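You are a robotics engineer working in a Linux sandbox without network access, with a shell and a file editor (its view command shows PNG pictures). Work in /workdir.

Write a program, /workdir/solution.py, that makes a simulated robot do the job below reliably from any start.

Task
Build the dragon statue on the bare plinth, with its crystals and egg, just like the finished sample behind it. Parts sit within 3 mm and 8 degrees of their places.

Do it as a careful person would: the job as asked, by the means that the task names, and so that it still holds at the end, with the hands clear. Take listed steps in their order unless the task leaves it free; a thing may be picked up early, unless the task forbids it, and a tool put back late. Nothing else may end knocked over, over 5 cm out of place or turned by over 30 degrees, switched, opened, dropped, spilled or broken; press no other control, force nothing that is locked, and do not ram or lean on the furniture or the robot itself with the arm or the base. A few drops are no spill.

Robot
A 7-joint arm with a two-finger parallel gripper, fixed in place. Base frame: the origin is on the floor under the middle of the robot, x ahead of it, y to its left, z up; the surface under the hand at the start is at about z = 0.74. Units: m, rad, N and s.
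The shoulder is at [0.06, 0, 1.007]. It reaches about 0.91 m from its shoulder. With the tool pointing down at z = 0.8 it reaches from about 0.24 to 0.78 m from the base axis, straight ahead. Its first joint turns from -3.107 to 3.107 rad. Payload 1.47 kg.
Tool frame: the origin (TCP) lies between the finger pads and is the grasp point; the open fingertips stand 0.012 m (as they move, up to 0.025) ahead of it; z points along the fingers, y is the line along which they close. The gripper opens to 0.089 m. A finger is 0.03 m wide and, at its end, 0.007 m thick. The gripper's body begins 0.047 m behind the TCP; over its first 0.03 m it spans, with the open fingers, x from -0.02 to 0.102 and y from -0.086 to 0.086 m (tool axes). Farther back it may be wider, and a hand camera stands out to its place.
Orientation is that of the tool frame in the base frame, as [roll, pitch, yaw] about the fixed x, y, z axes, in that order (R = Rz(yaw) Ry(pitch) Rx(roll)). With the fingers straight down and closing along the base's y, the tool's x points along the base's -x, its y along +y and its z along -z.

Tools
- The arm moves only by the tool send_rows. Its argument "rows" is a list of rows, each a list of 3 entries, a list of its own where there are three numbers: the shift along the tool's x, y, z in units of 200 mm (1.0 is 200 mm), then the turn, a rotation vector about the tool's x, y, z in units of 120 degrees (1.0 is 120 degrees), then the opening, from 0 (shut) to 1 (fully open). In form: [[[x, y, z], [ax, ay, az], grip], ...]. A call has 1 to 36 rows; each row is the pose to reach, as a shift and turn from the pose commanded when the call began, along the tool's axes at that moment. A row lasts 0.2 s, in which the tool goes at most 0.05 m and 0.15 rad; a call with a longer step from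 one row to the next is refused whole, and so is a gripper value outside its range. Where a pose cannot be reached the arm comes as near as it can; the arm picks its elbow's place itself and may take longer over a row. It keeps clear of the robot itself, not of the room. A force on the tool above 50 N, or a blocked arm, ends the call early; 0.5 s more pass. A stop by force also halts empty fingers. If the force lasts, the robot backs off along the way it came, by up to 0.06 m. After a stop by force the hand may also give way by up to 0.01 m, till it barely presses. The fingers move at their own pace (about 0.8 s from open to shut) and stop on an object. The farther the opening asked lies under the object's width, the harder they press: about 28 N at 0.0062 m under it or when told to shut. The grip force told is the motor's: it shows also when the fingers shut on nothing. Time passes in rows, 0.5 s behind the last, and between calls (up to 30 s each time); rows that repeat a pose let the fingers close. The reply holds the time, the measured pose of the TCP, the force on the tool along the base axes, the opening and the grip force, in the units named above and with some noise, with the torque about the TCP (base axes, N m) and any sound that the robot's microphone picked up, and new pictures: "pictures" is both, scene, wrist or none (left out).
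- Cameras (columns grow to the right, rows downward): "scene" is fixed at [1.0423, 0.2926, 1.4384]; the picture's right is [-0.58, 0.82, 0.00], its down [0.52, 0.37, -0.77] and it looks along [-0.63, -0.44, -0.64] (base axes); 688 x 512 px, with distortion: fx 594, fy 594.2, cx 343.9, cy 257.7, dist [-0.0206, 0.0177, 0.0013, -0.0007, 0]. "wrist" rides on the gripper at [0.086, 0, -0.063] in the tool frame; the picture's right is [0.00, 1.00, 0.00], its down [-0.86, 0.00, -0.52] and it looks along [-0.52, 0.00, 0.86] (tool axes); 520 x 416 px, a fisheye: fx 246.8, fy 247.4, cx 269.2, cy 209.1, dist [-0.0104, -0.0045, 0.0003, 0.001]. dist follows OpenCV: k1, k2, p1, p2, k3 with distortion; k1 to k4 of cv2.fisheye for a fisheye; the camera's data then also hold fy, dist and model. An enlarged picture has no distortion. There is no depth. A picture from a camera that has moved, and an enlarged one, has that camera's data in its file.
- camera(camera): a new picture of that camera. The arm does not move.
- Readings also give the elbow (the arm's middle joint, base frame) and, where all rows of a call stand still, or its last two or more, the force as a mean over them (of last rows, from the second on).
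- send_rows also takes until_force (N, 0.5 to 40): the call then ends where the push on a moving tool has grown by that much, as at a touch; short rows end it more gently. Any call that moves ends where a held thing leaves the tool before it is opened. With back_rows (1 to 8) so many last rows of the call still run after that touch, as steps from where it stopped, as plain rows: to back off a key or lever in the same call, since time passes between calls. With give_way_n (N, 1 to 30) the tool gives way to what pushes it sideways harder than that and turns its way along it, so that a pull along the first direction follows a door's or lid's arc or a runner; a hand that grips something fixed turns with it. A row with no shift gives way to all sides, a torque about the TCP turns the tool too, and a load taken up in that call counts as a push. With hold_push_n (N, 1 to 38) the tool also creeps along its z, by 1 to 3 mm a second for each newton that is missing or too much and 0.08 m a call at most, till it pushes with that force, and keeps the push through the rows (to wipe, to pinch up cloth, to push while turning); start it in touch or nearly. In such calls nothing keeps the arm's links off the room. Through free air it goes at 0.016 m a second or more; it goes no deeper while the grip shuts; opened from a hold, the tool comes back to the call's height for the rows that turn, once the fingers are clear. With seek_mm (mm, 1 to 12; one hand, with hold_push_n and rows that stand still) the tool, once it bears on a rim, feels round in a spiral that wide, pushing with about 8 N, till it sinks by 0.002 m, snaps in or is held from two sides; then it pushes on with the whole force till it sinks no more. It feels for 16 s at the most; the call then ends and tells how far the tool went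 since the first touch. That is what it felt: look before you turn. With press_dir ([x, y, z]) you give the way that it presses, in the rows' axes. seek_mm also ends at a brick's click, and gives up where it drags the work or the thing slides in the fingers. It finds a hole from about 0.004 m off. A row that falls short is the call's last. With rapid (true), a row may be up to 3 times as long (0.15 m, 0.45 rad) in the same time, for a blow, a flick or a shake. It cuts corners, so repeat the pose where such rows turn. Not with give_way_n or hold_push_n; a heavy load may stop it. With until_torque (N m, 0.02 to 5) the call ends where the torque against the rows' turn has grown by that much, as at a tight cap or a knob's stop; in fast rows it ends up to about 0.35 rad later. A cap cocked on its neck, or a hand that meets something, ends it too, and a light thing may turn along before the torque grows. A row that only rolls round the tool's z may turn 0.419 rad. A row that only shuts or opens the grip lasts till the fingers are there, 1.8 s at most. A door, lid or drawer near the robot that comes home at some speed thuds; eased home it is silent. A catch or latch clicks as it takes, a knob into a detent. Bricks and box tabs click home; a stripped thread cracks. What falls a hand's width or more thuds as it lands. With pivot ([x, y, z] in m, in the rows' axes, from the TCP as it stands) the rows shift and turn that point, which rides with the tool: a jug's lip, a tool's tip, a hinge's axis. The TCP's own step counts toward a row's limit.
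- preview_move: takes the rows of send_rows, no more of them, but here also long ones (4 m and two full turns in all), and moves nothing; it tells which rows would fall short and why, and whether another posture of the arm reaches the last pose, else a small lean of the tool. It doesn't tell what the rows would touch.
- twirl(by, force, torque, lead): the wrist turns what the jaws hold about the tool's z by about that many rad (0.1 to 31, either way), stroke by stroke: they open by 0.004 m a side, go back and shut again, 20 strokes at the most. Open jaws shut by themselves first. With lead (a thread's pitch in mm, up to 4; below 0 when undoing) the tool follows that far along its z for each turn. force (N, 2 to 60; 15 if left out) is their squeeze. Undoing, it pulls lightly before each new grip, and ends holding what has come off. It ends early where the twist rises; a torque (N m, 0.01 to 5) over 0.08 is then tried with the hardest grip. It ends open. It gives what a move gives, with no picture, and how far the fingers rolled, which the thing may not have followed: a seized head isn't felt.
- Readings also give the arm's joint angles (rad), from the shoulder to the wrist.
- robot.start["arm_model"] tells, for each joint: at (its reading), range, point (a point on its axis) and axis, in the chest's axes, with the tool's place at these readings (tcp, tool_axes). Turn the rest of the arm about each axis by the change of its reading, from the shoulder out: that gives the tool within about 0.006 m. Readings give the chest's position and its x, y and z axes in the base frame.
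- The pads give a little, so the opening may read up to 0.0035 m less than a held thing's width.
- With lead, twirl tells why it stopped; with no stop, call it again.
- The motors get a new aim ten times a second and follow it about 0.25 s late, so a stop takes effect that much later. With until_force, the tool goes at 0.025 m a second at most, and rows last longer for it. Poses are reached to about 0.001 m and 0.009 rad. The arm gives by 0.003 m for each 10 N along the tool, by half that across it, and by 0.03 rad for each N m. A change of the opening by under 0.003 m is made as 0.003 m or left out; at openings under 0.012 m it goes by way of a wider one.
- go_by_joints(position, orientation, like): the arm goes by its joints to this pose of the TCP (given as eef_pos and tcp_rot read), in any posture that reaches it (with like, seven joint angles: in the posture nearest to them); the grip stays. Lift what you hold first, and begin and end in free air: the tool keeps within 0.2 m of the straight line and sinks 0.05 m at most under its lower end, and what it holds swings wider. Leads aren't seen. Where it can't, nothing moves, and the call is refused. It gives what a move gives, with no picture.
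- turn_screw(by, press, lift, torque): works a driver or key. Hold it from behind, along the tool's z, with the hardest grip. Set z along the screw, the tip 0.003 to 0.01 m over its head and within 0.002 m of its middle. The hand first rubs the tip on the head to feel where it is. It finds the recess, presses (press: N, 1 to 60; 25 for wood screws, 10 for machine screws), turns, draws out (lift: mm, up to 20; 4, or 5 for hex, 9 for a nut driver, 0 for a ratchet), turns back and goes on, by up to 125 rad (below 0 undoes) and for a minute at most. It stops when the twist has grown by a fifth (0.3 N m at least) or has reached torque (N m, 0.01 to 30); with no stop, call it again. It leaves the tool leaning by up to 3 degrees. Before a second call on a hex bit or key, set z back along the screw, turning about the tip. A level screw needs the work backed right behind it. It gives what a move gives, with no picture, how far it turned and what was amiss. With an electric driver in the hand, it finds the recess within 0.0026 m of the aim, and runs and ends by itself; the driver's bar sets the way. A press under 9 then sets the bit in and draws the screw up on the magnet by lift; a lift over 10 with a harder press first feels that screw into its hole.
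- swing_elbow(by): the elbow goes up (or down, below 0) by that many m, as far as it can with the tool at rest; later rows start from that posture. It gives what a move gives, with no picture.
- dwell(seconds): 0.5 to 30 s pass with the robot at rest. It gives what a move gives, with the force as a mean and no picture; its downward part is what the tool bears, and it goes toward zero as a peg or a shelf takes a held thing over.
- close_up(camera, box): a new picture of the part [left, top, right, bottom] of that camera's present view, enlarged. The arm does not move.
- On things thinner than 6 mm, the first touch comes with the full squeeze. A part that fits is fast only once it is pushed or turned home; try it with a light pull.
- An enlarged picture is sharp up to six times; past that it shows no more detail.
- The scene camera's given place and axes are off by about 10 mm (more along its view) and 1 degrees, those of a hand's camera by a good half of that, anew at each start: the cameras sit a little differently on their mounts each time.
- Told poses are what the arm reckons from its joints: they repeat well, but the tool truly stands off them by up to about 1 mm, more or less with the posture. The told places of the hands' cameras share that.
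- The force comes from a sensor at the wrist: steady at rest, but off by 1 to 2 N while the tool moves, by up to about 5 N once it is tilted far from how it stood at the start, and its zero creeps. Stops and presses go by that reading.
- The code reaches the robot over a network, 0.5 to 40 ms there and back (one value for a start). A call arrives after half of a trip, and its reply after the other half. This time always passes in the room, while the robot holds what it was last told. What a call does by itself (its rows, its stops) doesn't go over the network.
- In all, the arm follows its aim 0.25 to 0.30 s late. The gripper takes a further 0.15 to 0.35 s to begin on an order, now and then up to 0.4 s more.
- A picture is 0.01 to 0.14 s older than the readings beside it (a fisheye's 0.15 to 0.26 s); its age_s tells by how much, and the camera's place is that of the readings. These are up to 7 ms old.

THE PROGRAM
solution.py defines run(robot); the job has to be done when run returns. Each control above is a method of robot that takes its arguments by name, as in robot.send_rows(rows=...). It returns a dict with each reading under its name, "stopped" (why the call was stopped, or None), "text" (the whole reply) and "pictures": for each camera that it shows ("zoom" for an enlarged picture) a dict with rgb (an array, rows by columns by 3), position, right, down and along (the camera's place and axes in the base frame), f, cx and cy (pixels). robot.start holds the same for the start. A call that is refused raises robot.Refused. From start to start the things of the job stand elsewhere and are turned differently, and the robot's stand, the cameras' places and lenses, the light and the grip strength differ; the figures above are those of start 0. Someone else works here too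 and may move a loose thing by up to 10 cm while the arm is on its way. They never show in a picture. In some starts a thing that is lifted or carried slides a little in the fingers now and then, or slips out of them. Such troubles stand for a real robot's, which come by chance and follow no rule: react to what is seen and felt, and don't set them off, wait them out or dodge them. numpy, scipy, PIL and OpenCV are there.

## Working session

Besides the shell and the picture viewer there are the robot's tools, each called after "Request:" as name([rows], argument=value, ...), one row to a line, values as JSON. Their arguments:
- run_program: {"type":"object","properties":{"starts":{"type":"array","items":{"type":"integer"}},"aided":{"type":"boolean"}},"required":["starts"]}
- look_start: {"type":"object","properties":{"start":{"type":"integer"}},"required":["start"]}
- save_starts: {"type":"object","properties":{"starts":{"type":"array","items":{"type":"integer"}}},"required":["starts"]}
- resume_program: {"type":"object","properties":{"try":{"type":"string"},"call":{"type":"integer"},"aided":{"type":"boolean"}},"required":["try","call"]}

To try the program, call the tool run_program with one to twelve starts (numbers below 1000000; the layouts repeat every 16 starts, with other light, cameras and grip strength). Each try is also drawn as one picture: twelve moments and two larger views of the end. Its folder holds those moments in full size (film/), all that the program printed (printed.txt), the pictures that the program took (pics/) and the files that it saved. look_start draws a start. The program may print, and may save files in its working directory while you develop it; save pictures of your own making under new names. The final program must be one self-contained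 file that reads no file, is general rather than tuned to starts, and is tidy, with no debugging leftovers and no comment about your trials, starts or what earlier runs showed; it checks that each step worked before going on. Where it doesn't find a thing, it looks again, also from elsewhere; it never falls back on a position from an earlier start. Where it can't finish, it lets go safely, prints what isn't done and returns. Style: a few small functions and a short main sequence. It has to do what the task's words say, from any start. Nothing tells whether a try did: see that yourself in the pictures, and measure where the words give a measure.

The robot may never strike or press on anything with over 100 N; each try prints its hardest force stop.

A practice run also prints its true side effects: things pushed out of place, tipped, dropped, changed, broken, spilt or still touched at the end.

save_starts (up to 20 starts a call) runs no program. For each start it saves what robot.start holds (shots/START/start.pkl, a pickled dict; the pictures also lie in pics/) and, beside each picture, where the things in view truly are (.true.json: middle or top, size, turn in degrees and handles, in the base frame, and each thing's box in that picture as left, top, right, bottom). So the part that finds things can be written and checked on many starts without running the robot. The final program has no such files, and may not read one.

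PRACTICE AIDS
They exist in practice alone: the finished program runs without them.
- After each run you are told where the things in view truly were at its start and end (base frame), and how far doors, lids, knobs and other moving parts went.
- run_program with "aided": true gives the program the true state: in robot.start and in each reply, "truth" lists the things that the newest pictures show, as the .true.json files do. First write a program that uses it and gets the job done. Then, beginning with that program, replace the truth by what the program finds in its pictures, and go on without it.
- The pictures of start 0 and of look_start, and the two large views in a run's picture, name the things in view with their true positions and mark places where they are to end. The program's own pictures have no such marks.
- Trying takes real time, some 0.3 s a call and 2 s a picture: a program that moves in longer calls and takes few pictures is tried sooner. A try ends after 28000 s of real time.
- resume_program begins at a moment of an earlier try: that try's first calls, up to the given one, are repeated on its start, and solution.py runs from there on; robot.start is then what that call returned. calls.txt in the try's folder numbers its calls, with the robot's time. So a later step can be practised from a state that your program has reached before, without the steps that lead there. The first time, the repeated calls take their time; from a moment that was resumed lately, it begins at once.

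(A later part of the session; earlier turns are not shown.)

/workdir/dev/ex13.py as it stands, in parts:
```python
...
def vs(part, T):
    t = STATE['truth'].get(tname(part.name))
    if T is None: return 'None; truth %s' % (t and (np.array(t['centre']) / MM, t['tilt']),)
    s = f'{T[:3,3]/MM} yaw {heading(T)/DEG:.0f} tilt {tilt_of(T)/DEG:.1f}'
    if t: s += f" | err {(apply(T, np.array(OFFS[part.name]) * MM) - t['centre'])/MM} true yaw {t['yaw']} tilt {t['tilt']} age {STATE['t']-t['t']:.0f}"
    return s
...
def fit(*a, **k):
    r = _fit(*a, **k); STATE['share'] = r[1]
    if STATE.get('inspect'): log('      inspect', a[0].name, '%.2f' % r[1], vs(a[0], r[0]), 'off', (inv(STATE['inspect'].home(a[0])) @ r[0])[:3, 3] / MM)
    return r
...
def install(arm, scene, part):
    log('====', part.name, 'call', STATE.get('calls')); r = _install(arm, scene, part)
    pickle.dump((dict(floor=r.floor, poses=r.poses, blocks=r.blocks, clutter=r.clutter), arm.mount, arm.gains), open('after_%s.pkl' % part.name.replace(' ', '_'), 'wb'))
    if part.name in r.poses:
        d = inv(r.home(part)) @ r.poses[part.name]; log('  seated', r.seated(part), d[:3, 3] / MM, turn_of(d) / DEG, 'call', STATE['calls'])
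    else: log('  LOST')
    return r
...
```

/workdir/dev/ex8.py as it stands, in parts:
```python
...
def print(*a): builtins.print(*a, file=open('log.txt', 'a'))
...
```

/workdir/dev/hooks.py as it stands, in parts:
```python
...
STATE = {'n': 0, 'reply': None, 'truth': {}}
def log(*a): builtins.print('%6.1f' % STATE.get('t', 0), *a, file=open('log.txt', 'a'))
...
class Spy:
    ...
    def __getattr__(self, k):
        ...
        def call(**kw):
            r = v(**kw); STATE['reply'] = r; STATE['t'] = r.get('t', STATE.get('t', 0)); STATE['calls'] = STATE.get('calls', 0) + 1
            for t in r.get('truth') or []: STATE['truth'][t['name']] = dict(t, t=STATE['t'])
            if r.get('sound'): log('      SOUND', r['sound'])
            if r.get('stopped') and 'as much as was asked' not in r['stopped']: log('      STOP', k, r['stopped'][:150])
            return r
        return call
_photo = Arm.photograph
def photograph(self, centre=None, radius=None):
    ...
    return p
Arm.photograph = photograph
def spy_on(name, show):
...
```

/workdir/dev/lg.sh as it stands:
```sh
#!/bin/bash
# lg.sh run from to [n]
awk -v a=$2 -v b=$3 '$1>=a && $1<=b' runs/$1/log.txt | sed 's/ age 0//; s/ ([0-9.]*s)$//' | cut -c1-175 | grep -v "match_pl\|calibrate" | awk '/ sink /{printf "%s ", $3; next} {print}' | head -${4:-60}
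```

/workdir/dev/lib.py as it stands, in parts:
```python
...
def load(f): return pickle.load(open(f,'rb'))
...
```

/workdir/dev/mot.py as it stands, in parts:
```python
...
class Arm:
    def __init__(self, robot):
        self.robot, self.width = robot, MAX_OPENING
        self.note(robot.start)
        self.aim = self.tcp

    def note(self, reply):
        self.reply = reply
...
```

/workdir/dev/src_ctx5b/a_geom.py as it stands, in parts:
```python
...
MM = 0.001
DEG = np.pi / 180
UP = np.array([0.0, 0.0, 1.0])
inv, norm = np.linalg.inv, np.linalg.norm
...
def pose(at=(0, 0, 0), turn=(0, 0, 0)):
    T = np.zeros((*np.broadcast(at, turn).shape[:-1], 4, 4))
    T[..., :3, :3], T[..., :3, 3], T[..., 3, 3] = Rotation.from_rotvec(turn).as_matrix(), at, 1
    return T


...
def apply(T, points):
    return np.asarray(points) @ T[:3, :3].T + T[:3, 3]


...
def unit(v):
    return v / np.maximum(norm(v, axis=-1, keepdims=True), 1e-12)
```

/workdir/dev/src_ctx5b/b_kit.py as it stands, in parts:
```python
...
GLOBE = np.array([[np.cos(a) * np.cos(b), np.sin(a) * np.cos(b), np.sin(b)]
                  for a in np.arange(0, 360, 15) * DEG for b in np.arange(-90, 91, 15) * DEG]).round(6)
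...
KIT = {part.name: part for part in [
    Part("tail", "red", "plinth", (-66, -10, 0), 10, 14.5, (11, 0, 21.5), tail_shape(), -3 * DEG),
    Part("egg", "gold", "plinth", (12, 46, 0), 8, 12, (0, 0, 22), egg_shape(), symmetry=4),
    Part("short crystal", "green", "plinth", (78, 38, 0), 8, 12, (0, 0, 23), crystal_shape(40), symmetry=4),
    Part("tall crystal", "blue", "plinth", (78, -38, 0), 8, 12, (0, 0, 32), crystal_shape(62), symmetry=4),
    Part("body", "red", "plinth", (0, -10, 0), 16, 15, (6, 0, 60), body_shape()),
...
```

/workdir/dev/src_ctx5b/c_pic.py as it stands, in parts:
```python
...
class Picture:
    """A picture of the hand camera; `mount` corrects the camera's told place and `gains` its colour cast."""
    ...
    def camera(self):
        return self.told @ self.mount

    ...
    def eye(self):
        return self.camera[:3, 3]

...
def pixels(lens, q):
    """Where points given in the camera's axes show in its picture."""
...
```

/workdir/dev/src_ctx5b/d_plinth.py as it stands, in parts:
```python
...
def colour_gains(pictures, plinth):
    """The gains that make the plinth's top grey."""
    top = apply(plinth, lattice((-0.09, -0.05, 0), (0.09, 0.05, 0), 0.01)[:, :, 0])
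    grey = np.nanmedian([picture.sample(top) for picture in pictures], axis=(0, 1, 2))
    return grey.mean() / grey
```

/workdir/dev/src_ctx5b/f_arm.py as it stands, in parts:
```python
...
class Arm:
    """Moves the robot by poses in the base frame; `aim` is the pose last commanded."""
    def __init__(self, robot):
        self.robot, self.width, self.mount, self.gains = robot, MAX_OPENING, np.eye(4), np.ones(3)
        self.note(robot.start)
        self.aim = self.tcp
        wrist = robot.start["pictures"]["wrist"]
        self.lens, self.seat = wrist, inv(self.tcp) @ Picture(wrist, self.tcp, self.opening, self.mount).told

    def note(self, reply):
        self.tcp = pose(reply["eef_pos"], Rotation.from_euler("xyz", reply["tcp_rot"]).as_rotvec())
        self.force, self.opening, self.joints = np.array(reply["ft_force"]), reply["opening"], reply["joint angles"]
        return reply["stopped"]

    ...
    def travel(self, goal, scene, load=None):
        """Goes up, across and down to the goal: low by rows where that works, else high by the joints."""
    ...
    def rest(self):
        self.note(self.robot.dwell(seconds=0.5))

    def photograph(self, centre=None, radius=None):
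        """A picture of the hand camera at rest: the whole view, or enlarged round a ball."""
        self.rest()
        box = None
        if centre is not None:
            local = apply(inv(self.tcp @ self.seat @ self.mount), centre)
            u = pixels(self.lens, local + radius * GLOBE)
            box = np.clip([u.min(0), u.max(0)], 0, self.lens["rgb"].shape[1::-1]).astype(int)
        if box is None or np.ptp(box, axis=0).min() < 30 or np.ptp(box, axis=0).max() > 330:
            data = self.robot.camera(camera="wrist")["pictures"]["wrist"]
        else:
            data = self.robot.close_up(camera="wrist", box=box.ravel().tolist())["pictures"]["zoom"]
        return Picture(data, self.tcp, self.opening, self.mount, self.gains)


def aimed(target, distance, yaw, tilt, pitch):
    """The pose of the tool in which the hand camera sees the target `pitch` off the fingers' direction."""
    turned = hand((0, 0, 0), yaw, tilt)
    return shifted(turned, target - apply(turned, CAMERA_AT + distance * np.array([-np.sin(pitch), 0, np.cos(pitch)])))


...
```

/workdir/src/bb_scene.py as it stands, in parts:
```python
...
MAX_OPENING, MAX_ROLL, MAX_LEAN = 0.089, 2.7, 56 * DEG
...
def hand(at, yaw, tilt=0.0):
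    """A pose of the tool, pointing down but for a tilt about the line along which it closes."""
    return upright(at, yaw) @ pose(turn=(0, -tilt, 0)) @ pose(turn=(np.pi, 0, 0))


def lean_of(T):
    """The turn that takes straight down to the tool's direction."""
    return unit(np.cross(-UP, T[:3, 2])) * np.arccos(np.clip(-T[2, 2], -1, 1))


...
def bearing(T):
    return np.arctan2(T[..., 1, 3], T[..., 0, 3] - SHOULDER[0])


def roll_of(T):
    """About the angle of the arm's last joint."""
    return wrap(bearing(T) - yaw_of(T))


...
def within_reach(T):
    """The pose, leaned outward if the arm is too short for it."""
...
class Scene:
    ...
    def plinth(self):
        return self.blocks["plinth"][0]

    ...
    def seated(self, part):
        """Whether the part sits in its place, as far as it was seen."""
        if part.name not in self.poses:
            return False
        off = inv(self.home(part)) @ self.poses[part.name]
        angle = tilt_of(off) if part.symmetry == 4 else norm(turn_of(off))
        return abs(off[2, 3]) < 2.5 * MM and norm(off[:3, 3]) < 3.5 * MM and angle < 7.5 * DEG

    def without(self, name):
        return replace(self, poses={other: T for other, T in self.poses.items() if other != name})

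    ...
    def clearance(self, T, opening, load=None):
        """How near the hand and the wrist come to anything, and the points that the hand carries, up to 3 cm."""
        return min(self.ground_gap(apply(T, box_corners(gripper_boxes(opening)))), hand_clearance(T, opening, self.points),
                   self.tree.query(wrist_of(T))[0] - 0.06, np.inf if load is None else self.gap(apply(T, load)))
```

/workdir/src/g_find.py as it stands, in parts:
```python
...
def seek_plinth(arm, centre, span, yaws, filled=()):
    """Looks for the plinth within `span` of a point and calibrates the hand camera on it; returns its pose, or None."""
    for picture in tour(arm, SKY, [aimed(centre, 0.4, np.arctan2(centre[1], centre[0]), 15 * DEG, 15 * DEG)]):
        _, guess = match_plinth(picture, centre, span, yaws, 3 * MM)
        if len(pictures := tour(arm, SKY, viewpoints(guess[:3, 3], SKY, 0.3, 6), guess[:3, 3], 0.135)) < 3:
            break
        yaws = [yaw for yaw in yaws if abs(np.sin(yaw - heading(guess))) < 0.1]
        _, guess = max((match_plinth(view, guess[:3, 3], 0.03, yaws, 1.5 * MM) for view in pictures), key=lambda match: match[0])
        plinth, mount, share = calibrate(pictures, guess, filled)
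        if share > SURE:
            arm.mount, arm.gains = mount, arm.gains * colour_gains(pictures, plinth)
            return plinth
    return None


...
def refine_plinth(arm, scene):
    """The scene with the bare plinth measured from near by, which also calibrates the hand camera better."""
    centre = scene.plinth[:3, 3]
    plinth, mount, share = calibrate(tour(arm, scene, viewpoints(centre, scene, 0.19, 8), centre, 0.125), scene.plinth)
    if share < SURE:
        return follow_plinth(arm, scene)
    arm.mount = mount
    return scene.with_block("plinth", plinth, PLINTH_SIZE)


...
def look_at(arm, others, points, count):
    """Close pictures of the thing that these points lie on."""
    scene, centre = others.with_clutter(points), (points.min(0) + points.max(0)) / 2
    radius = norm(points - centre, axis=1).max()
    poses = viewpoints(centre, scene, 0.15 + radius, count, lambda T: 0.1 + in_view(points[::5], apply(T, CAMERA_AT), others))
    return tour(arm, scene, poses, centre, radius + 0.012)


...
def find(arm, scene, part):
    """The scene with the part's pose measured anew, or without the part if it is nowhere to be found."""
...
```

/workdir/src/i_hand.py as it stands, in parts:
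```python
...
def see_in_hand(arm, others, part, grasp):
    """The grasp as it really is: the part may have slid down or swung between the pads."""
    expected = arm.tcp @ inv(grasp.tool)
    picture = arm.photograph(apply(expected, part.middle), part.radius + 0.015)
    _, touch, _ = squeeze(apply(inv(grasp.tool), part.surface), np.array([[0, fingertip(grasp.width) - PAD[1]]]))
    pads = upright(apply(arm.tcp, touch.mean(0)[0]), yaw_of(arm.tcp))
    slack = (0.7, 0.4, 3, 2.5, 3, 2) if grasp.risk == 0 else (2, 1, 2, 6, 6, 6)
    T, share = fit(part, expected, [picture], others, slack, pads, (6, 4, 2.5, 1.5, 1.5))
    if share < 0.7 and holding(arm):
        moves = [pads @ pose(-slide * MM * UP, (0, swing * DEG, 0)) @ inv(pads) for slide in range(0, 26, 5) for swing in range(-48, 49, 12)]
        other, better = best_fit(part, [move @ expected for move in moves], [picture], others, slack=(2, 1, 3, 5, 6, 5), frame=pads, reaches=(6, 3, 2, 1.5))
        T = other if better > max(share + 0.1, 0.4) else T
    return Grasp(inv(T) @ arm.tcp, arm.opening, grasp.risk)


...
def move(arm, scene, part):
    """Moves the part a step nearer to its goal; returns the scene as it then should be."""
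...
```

```bash
cd /workdir && echo 49; dev/lg.sh 020_start49 206 550 30; dev/lg.sh 020_start49 971 1130 20; dev/lg.sh 020_start49 1565 1730 20;  echo 50; dev/lg.sh 020_start50 358 640 30; echo 51; dev/lg.sh 020_start51 771 1200 40; echo 53; dev/lg.sh 020_start53 435 690
```

```text
49
 206.2 locate tail 0.86 [ 599.4 -256.5  783.3] yaw 91 tilt 0.8 | err [-1.9 -1.1 -0. ] true yaw -89.0 tilt 0 p34
 206.2   seated True [-0.1 -0.9 -0.1] [0.2 0.8 1.8] call 129
 206.2 ==== egg call 129
 223.3 locate egg 0.88 [479.  104.7 773.5] yaw 90 tilt 0.7 | err [-1.1 -0.2  0.1] true yaw -90.0 tilt 0 p37
 223.3 plan goal cost 0.0 rise 0 lean 0 roll -1.9 width 24.6 risk 0.0 () | pick lean 0 roll -1.3 of 116
 240.3 pick True opening 25.6 of 24.6
 246.4 see_in_hand moved [-1.9 -0.4  1. ] [-2.5 12.5  0.3] share 0.11 open 25.6 [ 543.8 -180.1  834.1] yaw 90 tilt 12.6 | err [-0.7  0.4  1.4] true yaw -90.0 tilt 4 p38
 246.4 plan goal cost 2.0 rise 4 lean 13 roll -1.9 width 25.6 risk 0.0 []
12.9 13.5 12.4 13.3 13.2 13.2 8.1 8.4 8.4 8.6 8.0 13.1 13.1 13.2 10.8  385.3 plug_in False
 387.7 see_in_hand moved [ 0.2  0.1 -0.7] [-0.5 -0.2 -0. ] share 0.76 open 25.6 [ 543.3 -178.3  836.4] yaw 90 tilt 0.7 | err [-0.8 -0.4  0. ] true yaw -85.0 tilt 4 p39
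 387.7 plan goal cost 1.0 rise 2 lean 13 roll -1.9 width 25.6 risk 0.0 ['goal']
12.3 12.3 12.4 12.3 12.5 12.3 12.6 12.3 12.3 12.4 10.1 10.4 1.9  529.5 plug_in True
 548.9 locate egg 0.92 [ 541.4 -179.3  783.7] yaw 90 tilt 1.3 | err [-0.9 -0.3  0.3] true yaw -90.0 tilt 0 p42
 548.9   seated True [-1.2  1.5  0.3] [-1.3  0.1 -0. ] call 435
 548.9 ==== short crystal call 435
 971.8 follow_plinth moved [-2.  -1.2  0.5] -0.4
 971.8   seated True [-1.9 -0.4  0.2] [-0.8  1.4 -0.3] call 712
 971.8 ==== right wing call 712
 988.2 locate right wing 0.96 [ 639.6 -360.7  773.9] yaw 90 tilt 0.9 | err [-1.3 -0.9 -0.4] true yaw -90.0 tilt 0 p80
 988.2 plan goal cost 0.0 rise 0 lean 0 roll 0.7 width 11.5 risk 0.0 () | pick lean 0 roll 0.5 of 58
1002.2 pick True opening 12.5 of 11.5
1006.9 see_in_hand moved [ 0.2 -0.9 -1.8] [-1.3 -0.1  0.4] share 0.75 open 12.0 [ 607.7 -197.2  905.3] yaw 90 tilt 1.1 | err [-1.5  0.  -2.5] true yaw -89.0 tilt 1 p81
1006.9 plan goal cost 0.0 rise 0 lean 1 roll 0.7 width 12.0 risk 0.0 []
10.4 10.4 10.1 10.0 10.1 10.1 10.2 10.2 10.1 9.9 9.9 9.9 9.7 9.6 9.7 1565.5 locate left wing 0.92 [ 584.7 -196.8  858.5] yaw 89 tilt 4.9 | err [-1.4 -0.8 -1.5] true yaw -90.0 tilt 5 p116
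1565.5   seated True [-0.3  0.1  0.6] [-3.4 -3.5 -0.3] call 1171
1565.5 ==== head call 1171
1581.7 locate head 0.87 [569.2 -10.5 773.9] yaw 90 tilt 0.6 | err [-0.7 -1.  -0.1] true yaw -90.0 tilt 0 p119
1581.7 plan goal cost 0.0 rise 0 lean 0 roll 1.3 width 26.7 risk 0.0 () | pick lean 0 roll 1.6 of 58
1594.5 pick True opening 24.0 of 26.7
1599.4 see_in_hand moved [ 8.7  2.  -9.6] [  2.6 -13.8   1.5] share 0.31 open 24.0 [ 592.4 -153.7  947.6] yaw 90 tilt 14.0 | err [ -1.    4.6 -10.5] true yaw -90.0 tilt 1 p120
1599.4 plan goal cost 0.0 rise 0 lean 14 roll 1.3 width 24.0 risk 0.0 []
0.1 1618.6 plug_in True
1638.0 locate head 0.17 [ 598.4 -162.2  909.2] yaw 179 tilt 4.6 | err [   5.1 -116.   158.6] true yaw 34.0 tilt 90 p123
1687.5 identify head 0.74 [594.8 -43.7 754.1] yaw -142 tilt 14.8 | err [-1.6 -2.2  1.3] true yaw 34.0 tilt 90 p135
1727.6 follow_plinth moved [ 0.1  0.1 -0.2] 0.0
1727.6 plan NONE ()
1727.6   seated False [ 118.8    3.8 -153.6] [-16.3   8.6 127.6] call 1273
50
 358.2 locate short crystal 0.95 [ 600.7 -113.   783.7] yaw 90 tilt 0.5 | err [-1.3 -0.9 -0.4] true yaw -90.0 tilt 0 p48
 358.2   seated True [-0.2 -0.1  0.8] [-0.   0.5  0.1] call 217
 358.2 ==== tall crystal call 217
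 372.8 locate tall crystal 0.95 [ 527.8 -480.9  773.6] yaw 91 tilt 0.2 | err [-2.2 -1.  -0.4] true yaw -90.0 tilt 0 p51
 372.8 plan goal cost 0.0 rise 0 lean 0 roll 1.4 width 19.1 risk 0.0 () | pick lean 0 roll 0.8 of 116
 385.2 pick True opening 18.2 of 19.1
 391.9 see_in_hand moved [  8.8   1.1 -10.6] [  1.5 -18.6  -0.5] share 0.34 open 18.2 [ 676.  -103.8  821.8] yaw 89 tilt 19.0 | err [ -0.5   0.1 -12.5] true yaw -90.0 tilt 0 p
 391.9 plan goal cost 0.0 rise 0 lean 19 roll 1.4 width 18.2 risk 0.0 []
 397.2 see_in_hand moved [0.3 0.2 0.7] [ 0.2 -0.2  0. ] share 0.36 open 18.2 [ 676.7 -113.1  832.8] yaw 90 tilt 0.4 | err [ -1.1  -4.2 -11.2] true yaw -90.0 tilt 19 p53
 397.2 plan goal cost 0.0 rise 0 lean 19 roll 1.4 width 18.2 risk 0.0 []
0.7  415.4 plug_in True
 433.0 locate tall crystal 0.14 [ 674.4 -112.9  794.3] yaw 92 tilt 9.9 | err [ -6.3 -86.3  54. ] true yaw 148.0 tilt 88 p56
 478.1 identify tall crystal 0.74 [697.5  -6.1 764. ] yaw -99 tilt 87.7 | err [-0.9 -1.1 -0. ] true yaw 148.0 tilt 88 p68
 512.8 follow_plinth moved [-0.1 -0.2  0.9] 0.0
 512.8 plan stand cost 0.0 rise 0 lean 54 roll 2.1 width 20.8 risk 4.8 () | pick lean 36 roll -1.4 of 10864
 527.3       STOP send_rows stopped in row 1: the held thing left the tool; the commanded pose is now the measured one
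 528.4 pick False opening 0.0 of 20.8
 548.7 locate tall crystal 0.83 [689.   -1.6 764. ] yaw -65 tilt 88.2 | err [-1.5 -1.3 -0.2] true yaw 155.0 tilt 88 p78
 578.7 follow_plinth moved [ 0.   0.1 -0.1] -0.0
 578.7 plan stand cost 0.0 rise 0 lean 55 roll 2.2 width 20.0 risk 5.9 () | pick lean 36 roll -1.6 of 10824
 596.6 pick False opening 0.0 of 20.0
 617.3 locate tall crystal 0.84 [673.2  10.3 764.5] yaw -34 tilt 89.0 | err [-1.1 -1.6 -0.1] true yaw 177.0 tilt 88 p88
51
 771.2 locate left wing 0.89 [587.1 -95.6 859.2] yaw 90 tilt 4.8 | err [-0.4 -0.8 -0.8] true yaw -90.0 tilt 5 p83
 771.2   seated True [-0.6  0.5  1.3] [-3.3 -3.4 -0.1] call 474
 771.2 ==== head call 474
 791.5 locate head 0.90 [569.7  90.1 774.4] yaw 90 tilt 1.9 | err [-0.8 -0.4  0.5] true yaw -90.0 tilt 0 p86
 791.5 plan goal cost 1.0 rise 2 lean 0 roll -1.7 width 26.7 risk 0.0 () | pick lean 0 roll -1.4 of 58
 808.3 pick True opening 24.0 of 26.7
 813.2 see_in_hand moved [10.7 -0.7  3.6] [ -1.6 -35.8  -3.7] share 0.30 open 24.0 [598.9 -50.7 962.9] yaw 87 tilt 35.8 | err [0.6 1.2 4.1] true yaw -89.0 tilt 0 p87
 813.2 plan NONE []
 835.4 set_down True
 890.6 identify head 0.80 [656.2  76.8 767.6] yaw -1 tilt 28.4 | err [-1.5  0.7  0.3] true yaw -180.0 tilt 29 p99
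 930.2 follow_plinth moved [-0.   0.  -0.1] 0.0
 930.2 plan stand cost 0.0 rise 0 lean 28 roll 0.4 width 25.5 risk 3.0 () | pick lean 0 roll -2.8 of 21892
 944.5 pick True opening 23.6 of 25.5
 956.4 see_in_hand moved [ 2.3  0.6 -0.4] [ 0.2 -0.4 -3.2] share 0.51 open 23.6 [567.1  89.9 822.6] yaw 177 tilt 0.4 | err [-1.   1.2 -1.3] true yaw 0.0 tilt 2 p107
 956.4 plan stand cost 0.0 rise 0 lean 28 roll 0.3 width 23.6 risk 3.0 []
-0.0  985.1 plug_in True
1007.9 locate head 0.89 [569.8  89.9 774.8] yaw -179 tilt 0.7 | err [-0.7  0.8  0.8] true yaw 3.0 tilt 0 p110
1041.4 follow_plinth moved [ 0.  -0.1 -0.2] -0.1
1041.4 plan goal cost 1.0 rise 2 lean 0 roll 1.5 width 26.7 risk 0.0 () | pick lean 0 roll 0.2 of 58
1056.5 pick True opening 24.0 of 26.7
1064.0 see_in_hand moved [ 6.7  1.8 -9.3] [  2.4 -10.    3.2] share 0.32 open 24.0 [597.3 -54.2 949.8] yaw 94 tilt 10.4 | err [-0.3  5.2 -8.4] true yaw -87.0 tilt 1 p118
1064.0 plan goal cost 0.0 rise 0 lean 10 roll 1.5 width 24.0 risk 0.0 []
3.2 1083.0 plug_in True
1103.7 locate head 0.22 [596.2 -62.1 905.7] yaw -180 tilt 7.1 | err [ -10.1 -123.4  154.4] true yaw 22.0 tilt 90 p121
1157.3 identify head 0.71 [607.7  64.2 754.8] yaw -154 tilt 15.8 | err [-1.3 -1.1  2. ] true yaw 22.0 tilt 90 p133
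1195.8 follow_plinth moved [-0.   0.2  0.2] 0.1
1195.8 plan NONE ()
1195.8   seated False [ 125.1   -7.9 -153. ] [-10.3  15.7 114.3] call 724
53
 435.4 locate tall crystal 0.93 [ 678.  -113.7  782.2] yaw 89 tilt 0.3 | err [-0.1 -1.6 -1.8] true yaw -90.0 tilt 0 p55
 435.4   seated True [-0.1  0.4  1. ] [-0.3  0.1 -0.8] call 267
 435.4 ==== body call 267
 451.2 locate body 0.86 [534.2   8.3 771.7] yaw 90 tilt 0.1 | err [-0.7 -1.6 -1.9] true yaw -90.0 tilt 0 p58
 451.2 plan goal cost 0.0 rise 0 lean 0 roll 1.3 width 49.1 risk 0.0 () | pick lean 0 roll 1.6 of 58
 464.9 pick True opening 48.3 of 49.1
 470.3 see_in_hand moved [ 3.9  0.2 -2.1] [ 0.1 -4.2  0.4] share 0.87 open 48.3 [ 649.4 -187.6  828.6] yaw 90 tilt 4.0 | err [-0.6  0.4 -4.9] true yaw -90.0 tilt 0 p59
 470.3 plan goal cost 0.0 rise 0 lean 4 roll 1.3 width 48.3 risk 0.0 []
12.7 12.7 12.5 12.7 12.6 12.7 12.6 12.8 12.8 12.7 -1.8  562.6 plug_in True
 582.1 locate body 0.90 [ 650.  -191.7  781.5] yaw 89 tilt 0.2 | err [-0.1 -1.6 -2.1] true yaw -90.0 tilt 0 p62
 582.1   seated True [-0.4 -0.3  0.3] [-0.2  0.1 -0.5] call 383
 582.1 ==== neck call 383
 597.9 locate neck 0.86 [ 630.2 -461.7  771.9] yaw -180 tilt 0.3 | err [-0.5 -1.7 -2. ] true yaw 0.0 tilt 0 p65
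 597.9 plan goal cost 0.0 rise 0 lean 10 roll 1.3 width 21.6 risk 0.0 () | pick lean 10 roll -0.7 of 58
 612.8 pick True opening 22.0 of 21.6
 620.1 see_in_hand moved [-1.1 -0.3 -1.4] [-2.1  1.8  0.3] share 0.82 open 22.0 [ 650.1 -173.   903.7] yaw 90 tilt 2.8 | err [-0.5  0.2 -4.3] true yaw -90.0 tilt 2 p66
 620.1 plan goal cost 0.0 rise 0 lean 8 roll 1.3 width 22.0 risk 0.0 []
-0.8  636.5 plug_in True
 655.9 locate neck 0.85 [ 649.6 -173.9  856.6] yaw 89 tilt 3.3 | err [-0.8 -2.3 -1.5] true yaw -90.0 tilt 0 p69
 689.5 follow_plinth moved [ 0.2 -0.7  0.5] -0.0
 689.5   seated True [-2.9  0.5  0.8] [ 1.5  2.9 -0.8] call 449
 689.5 ==== right wing call 449
```

```bash
cd /workdir && cat dev/ex12.py | head -50; ls shots | head -40 | tr '\n' ' '; python3 - <<'EOF'
import pickle,glob,numpy as np
np.set_printoptions(precision=2,suppress=True)
for f in sorted(glob.glob('shots/*/start.pkl'))[:20]:
    d=pickle.load(open(f,'rb'))['pictures']['scene']
    print(f,np.array(d['position']),np.array(d['along']),'%.0f'%d['f'],d['rgb'].shape,d.get('model'),np.array(d['dist']))
EOF
```

```text
def run(robot):
    arm = Arm(Spy(robot)); n = [0]
    def shot(box=None):
        arm.rest(); r = arm.robot.camera(camera='scene'); d = r['pictures']['scene']
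        if box:
            p = Picture(d, arm.tcp, arm.opening, np.eye(4)); u = p.project(apply(arm.tcp, [[0, 0, -.13]]))[0]
            d = arm.robot.close_up(camera='scene', box=[int(v) for v in np.clip(np.r_[u - 170, u + 170], 0, [687, 511, 687, 511])])['pictures']['zoom']
        n[0] += 1; pickle.dump(dict(d, tcp=arm.tcp, opening=arm.opening), open('s%d.pkl' % n[0], 'wb'))
        log(n[0], arm.tcp[:3, 3] / MM, 'lean', lean_of(arm.tcp) / DEG, 'q', np.round(arm.joints, 2).tolist())
    for yaw in (125, 215, 305, 35):
        log(arm.travel(hand((0.5, -0.12, 0.99), yaw * DEG), SKY)); shot(1)
    log(arm.move(hand((0.5, -0.25, 1.0), 0)))
    for lean in (40, 60, 80, 90):
        log(arm.move(hand((0.5, -0.25, 1.0), 0, lean * DEG))); shot()
    for yaw in (-45, -80, 30):
        log(arm.move(hand((0.5, -0.25, 1.0), yaw * DEG, 80 * DEG))); shot()
    log(arm.move(hand((0.5, -0.25, 1.0), 0))); shot()
0 1 10 11 12 13 14 15 2 3 4 5 6 7 8 9 shots/0/start.pkl [1.04 0.29 1.44] [-0.63 -0.44 -0.64] 594 (512, 688, 3) radial [-0.02  0.02  0.   -0.    0.  ]
shots/1/start.pkl [ 0.7  -0.66  1.59] [-0.29  0.51 -0.81] 513 (512, 688, 3) radial [-0.02  0.02  0.   -0.    0.  ]
shots/10/start.pkl [ 0.7  -0.58  1.62] [-0.24  0.48 -0.84] 514 (512, 688, 3) radial [-0.02  0.02  0.   -0.    0.  ]
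shots/11/start.pkl [0.84 0.27 1.56] [-0.47 -0.45 -0.76] 577 (512, 688, 3) radial [-0.02  0.02  0.   -0.    0.  ]
shots/12/start.pkl [ 0.27 -0.65  1.57] [ 0.35  0.57 -0.75] 549 (512, 688, 3) radial [-0.02  0.02  0.   -0.    0.  ]
shots/13/start.pkl [0.89 0.19 1.61] [-0.46 -0.36 -0.81] 557 (512, 688, 3) radial [-0.02  0.02  0.   -0.    0.  ]
shots/14/start.pkl [ 0.8  -0.64  1.55] [-0.31  0.56 -0.77] 508 (512, 688, 3) radial [-0.02  0.02  0.   -0.    0.  ]
shots/15/start.pkl [ 1.09 -0.42  1.38] [-0.78  0.27 -0.57] 639 (512, 688, 3) radial [-0.02  0.02  0.   -0.    0.  ]
shots/2/start.pkl [ 0.94 -0.49  1.6 ] [-0.48  0.35 -0.81] 500 (512, 688, 3) radial [-0.02  0.02  0.   -0.    0.  ]
shots/3/start.pkl [0.68 0.44 1.55] [-0.32 -0.56 -0.77] 521 (512, 688, 3) radial [-0.02  0.02  0.   -0.    0.  ]
shots/4/start.pkl [0.14 0.45 1.49] [ 0.33 -0.63 -0.7 ] 646 (512, 688, 3) radial [-0.02  0.02  0.   -0.    0.  ]
shots/5/start.pkl [0.44 0.54 1.4 ] [ 0.09 -0.81 -0.58] 587 (512, 688, 3) radial [-0.02  0.02  0.   -0.    0.  ]
shots/6/start.pkl [0.91 0.08 1.61] [-0.53 -0.25 -0.81] 583 (512, 688, 3) radial [-0.02  0.02  0.   -0.    0.  ]
shots/7/start.pkl [ 0.74 -0.74  1.51] [-0.3   0.62 -0.73] 523 (512, 688, 3) radial [-0.02  0.02  0.   -0.    0.  ]
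shots/8/start.pkl [0.73 0.41 1.52] [-0.32 -0.61 -0.72] 551 (512, 688, 3) radial [-0.02  0.02  0.   -0.    0.  ]
shots/9/start.pkl [ 0.07 -0.74  1.34] [ 0.57  0.66 -0.49] 629 (512, 688, 3) radial [-0.02  0.02  0.   -0.    0.  ]
```

```bash
cd /workdir && python3 - <<'EOF'
p='src/f_arm.py'; s=open(p).read()
s=s.replace('''        self.robot, self.width, self.mount, self.gains = robot, MAX_OPENING, np.eye(4), np.ones(3)
        self.note(robot.start)
        self.aim = self.tcp
        wrist = robot.start["pictures"]["wrist"]
        self.lens, self.seat = wrist, inv(self.tcp) @ Picture(wrist, self.tcp, self.opening, self.mount).told
''','''        self.robot, self.width = robot, MAX_OPENING
        self.note(robot.start)
        self.aim = self.tcp
        self.hand_camera, self.room_camera = Camera(self, "wrist"), Camera(self, "scene")
''')
a=s.index('    def photograph('); b=s.index('def aimed(')
s=s[:a].rstrip()+'''


class Camera:
    """One of the two cameras; `mount` corrects its told place and `gains` its colour cast."""

    def __init__(self, arm, name):
        self.arm, self.name, self.mount, self.gains = arm, name, np.eye(4), np.ones(3)
        self.first = Picture(arm.robot.start["pictures"][name], arm.tcp, arm.opening, self.mount)

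    @property
    def place(self):
        return (self.arm.tcp @ inv(self.first.tcp) if self.name == "wrist" else np.eye(4)) @ self.first.told @ self.mount

    def photograph(self, centre=None, radius=None):
        """A picture with the arm at rest: the whole view, or enlarged round a ball."""
        self.arm.rest()
        box, lens, robot = None, self.first.lens, self.arm.robot
        if centre is not None:
            u = pixels(lens, apply(inv(self.place), centre) + radius * GLOBE)
            box = np.clip([u.min(0), u.max(0)], 0, lens["rgb"].shape[1::-1]).astype(int)
        if box is None or np.ptp(box, axis=0).min() < 30 or np.ptp(box, axis=0).max() > 330:
            data = robot.camera(camera=self.name)["pictures"][self.name]
        else:
            data = robot.close_up(camera=self.name, box=box.ravel().tolist())["pictures"]["zoom"]
        return Picture(data, self.arm.tcp, self.arm.opening, self.mount, self.gains)


'''+s[b:]
s=s.replace('arm.photograph(','arm.hand_camera.photograph(')
open(p,'w').write(s)
p='src/g_find.py'; s=open(p).read()
s=s.replace("arm.mount, arm.gains = mount, arm.gains * colour_gains(pictures, plinth)","camera = arm.hand_camera\n            camera.mount, camera.gains = mount, camera.gains * colour_gains(pictures, plinth)")
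s=s.replace("    arm.mount = mount\n","    arm.hand_camera.mount = mount\n")
open(p,'w').write(s)
p='src/i_hand.py'; s=open(p).read()
s=s.replace('arm.photograph(','arm.hand_camera.photograph(')
open(p,'w').write(s)
p='dev/hooks.py'; s=open(p).read()
s=s.replace('_photo = Arm.photograph','_photo = Camera.photograph').replace('Arm.photograph = photograph','Camera.photograph = photograph')
s=s.replace("            r = v(**kw); STATE","            try: r = v(**kw)\n            except self._r.Refused as e: log('      REFUSED', k, {a: np.round(b, 2).tolist() for a, b in kw.items() if a not in ('rows', 'camera')}, 'q', STATE['reply'].get('joint angles'), str(e)[:300]); raise\n            STATE")
open(p,'w').write(s)
p='dev/ex13.py'; s=open(p).read()
s=s.replace("arm.mount, arm.gains)","arm.hand_camera.mount, arm.hand_camera.gains, arm.room_camera.mount, arm.room_camera.gains)")
open(p,'w').write(s)
EOF
cat > dev/ex14.py <<'EOF'
REC = {}
def showing(arm, at, roll):
    to = unit(arm.room_camera.place[:3, 3] - at)
    lean = np.clip(np.arcsin(to[2]) - 25 * DEG, 0, 30 * DEG) * unit(np.cross(-UP, to))
    return within_reach(pose(at, lean) @ hand((0, 0, 0), bearing(pose(at)) - roll))
def see_in_hand(arm, others, part, grasp):
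    hover = arm.aim; load = apply(inv(grasp.tool), part.surface[::7])
    rec = REC[part.name] = dict(tool=grasp.tool, hover=hover, others=dict(floor=others.floor, poses=others.poses, blocks=others.blocks, clutter=others.clutter), views=[])
    mid = lambda: apply(arm.tcp @ inv(grasp.tool), part.middle)
    rec['wrist'] = arm.hand_camera.photograph(mid(), part.radius + 0.015).n
    rec['room'] = arm.room_camera.photograph(mid(), part.radius + 0.035).n
    r0 = np.clip(roll_of(hover), -1.3, 1.3)
    for rise in np.arange(0, 0.3, 0.015):
        poses = [showing(arm, hover[:3, 3] + rise * UP, r0 + k * 40 * DEG) for k in (-2, -1, 0, 1, 2)]
        if all(others.clearance(T, arm.opening, load) > 0.025 for T in poses): break
    for T in poses:
        stop = arm.travel(T, others, load)
        rec['views'].append(arm.room_camera.photograph(mid(), part.radius + 0.035).n)
    log('  shown rise %.0f lean %.0f' % (rise / MM, norm(lean_of(T)) / DEG), rec['views'], stop, vs(part, arm.tcp @ inv(grasp.tool)))
    arm.travel(hover, others, load)
    pickle.dump(REC, open('rec.pkl', 'wb'))
    return grasp
_refine = refine_plinth
def refine_plinth(arm, scene):
    scene = _refine(arm, scene); c = scene.plinth[:3, 3]
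    away = unit((c - arm.room_camera.place[:3, 3]) * [1, 1, 0])
    T = within_reach(hand(c + 0.1 * away + 0.3 * UP, 0)); arm.travel(T, scene)
    REC['plinth'] = dict(pose=scene.plinth, n=arm.room_camera.photograph(c, 0.14).n, wide=arm.room_camera.photograph(c, 0.26).n)
    return scene
def install(arm, scene, part):
    log('====', part.name, 'call', STATE.get('calls'))
    if part.parent != 'plinth' and not scene.seated(KIT[part.parent]): return scene
    scene = find(arm, scene, part); start = scene.poses[part.name]
    scene = move(arm, scene, part)
    if part.name in scene.poses:
        n = STATE['n']; others = scene.without(part.name)
        pictures = look_at(arm, others, apply(scene.poses[part.name], part.surface), 3)
        T, share = fit(part, scene.poses[part.name], pictures, others, slack=(5, 5, 5, 5, 5, 2))
        log('  placed %.2f' % share, vs(part, T)); REC[part.name].update(after=[p.n for p in pictures], placed=scene.poses[part.name], start=start)
        pickle.dump(REC, open('rec.pkl', 'wb'))
    return scene
def inspect(arm, scene): return []
PROBES = PROBES[:5]
EOF
python3 dev/build.py dev/hooks.py dev/ex13.py dev/ex14.py && python3 -c "import solution"
```

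```text
1560 lines
```

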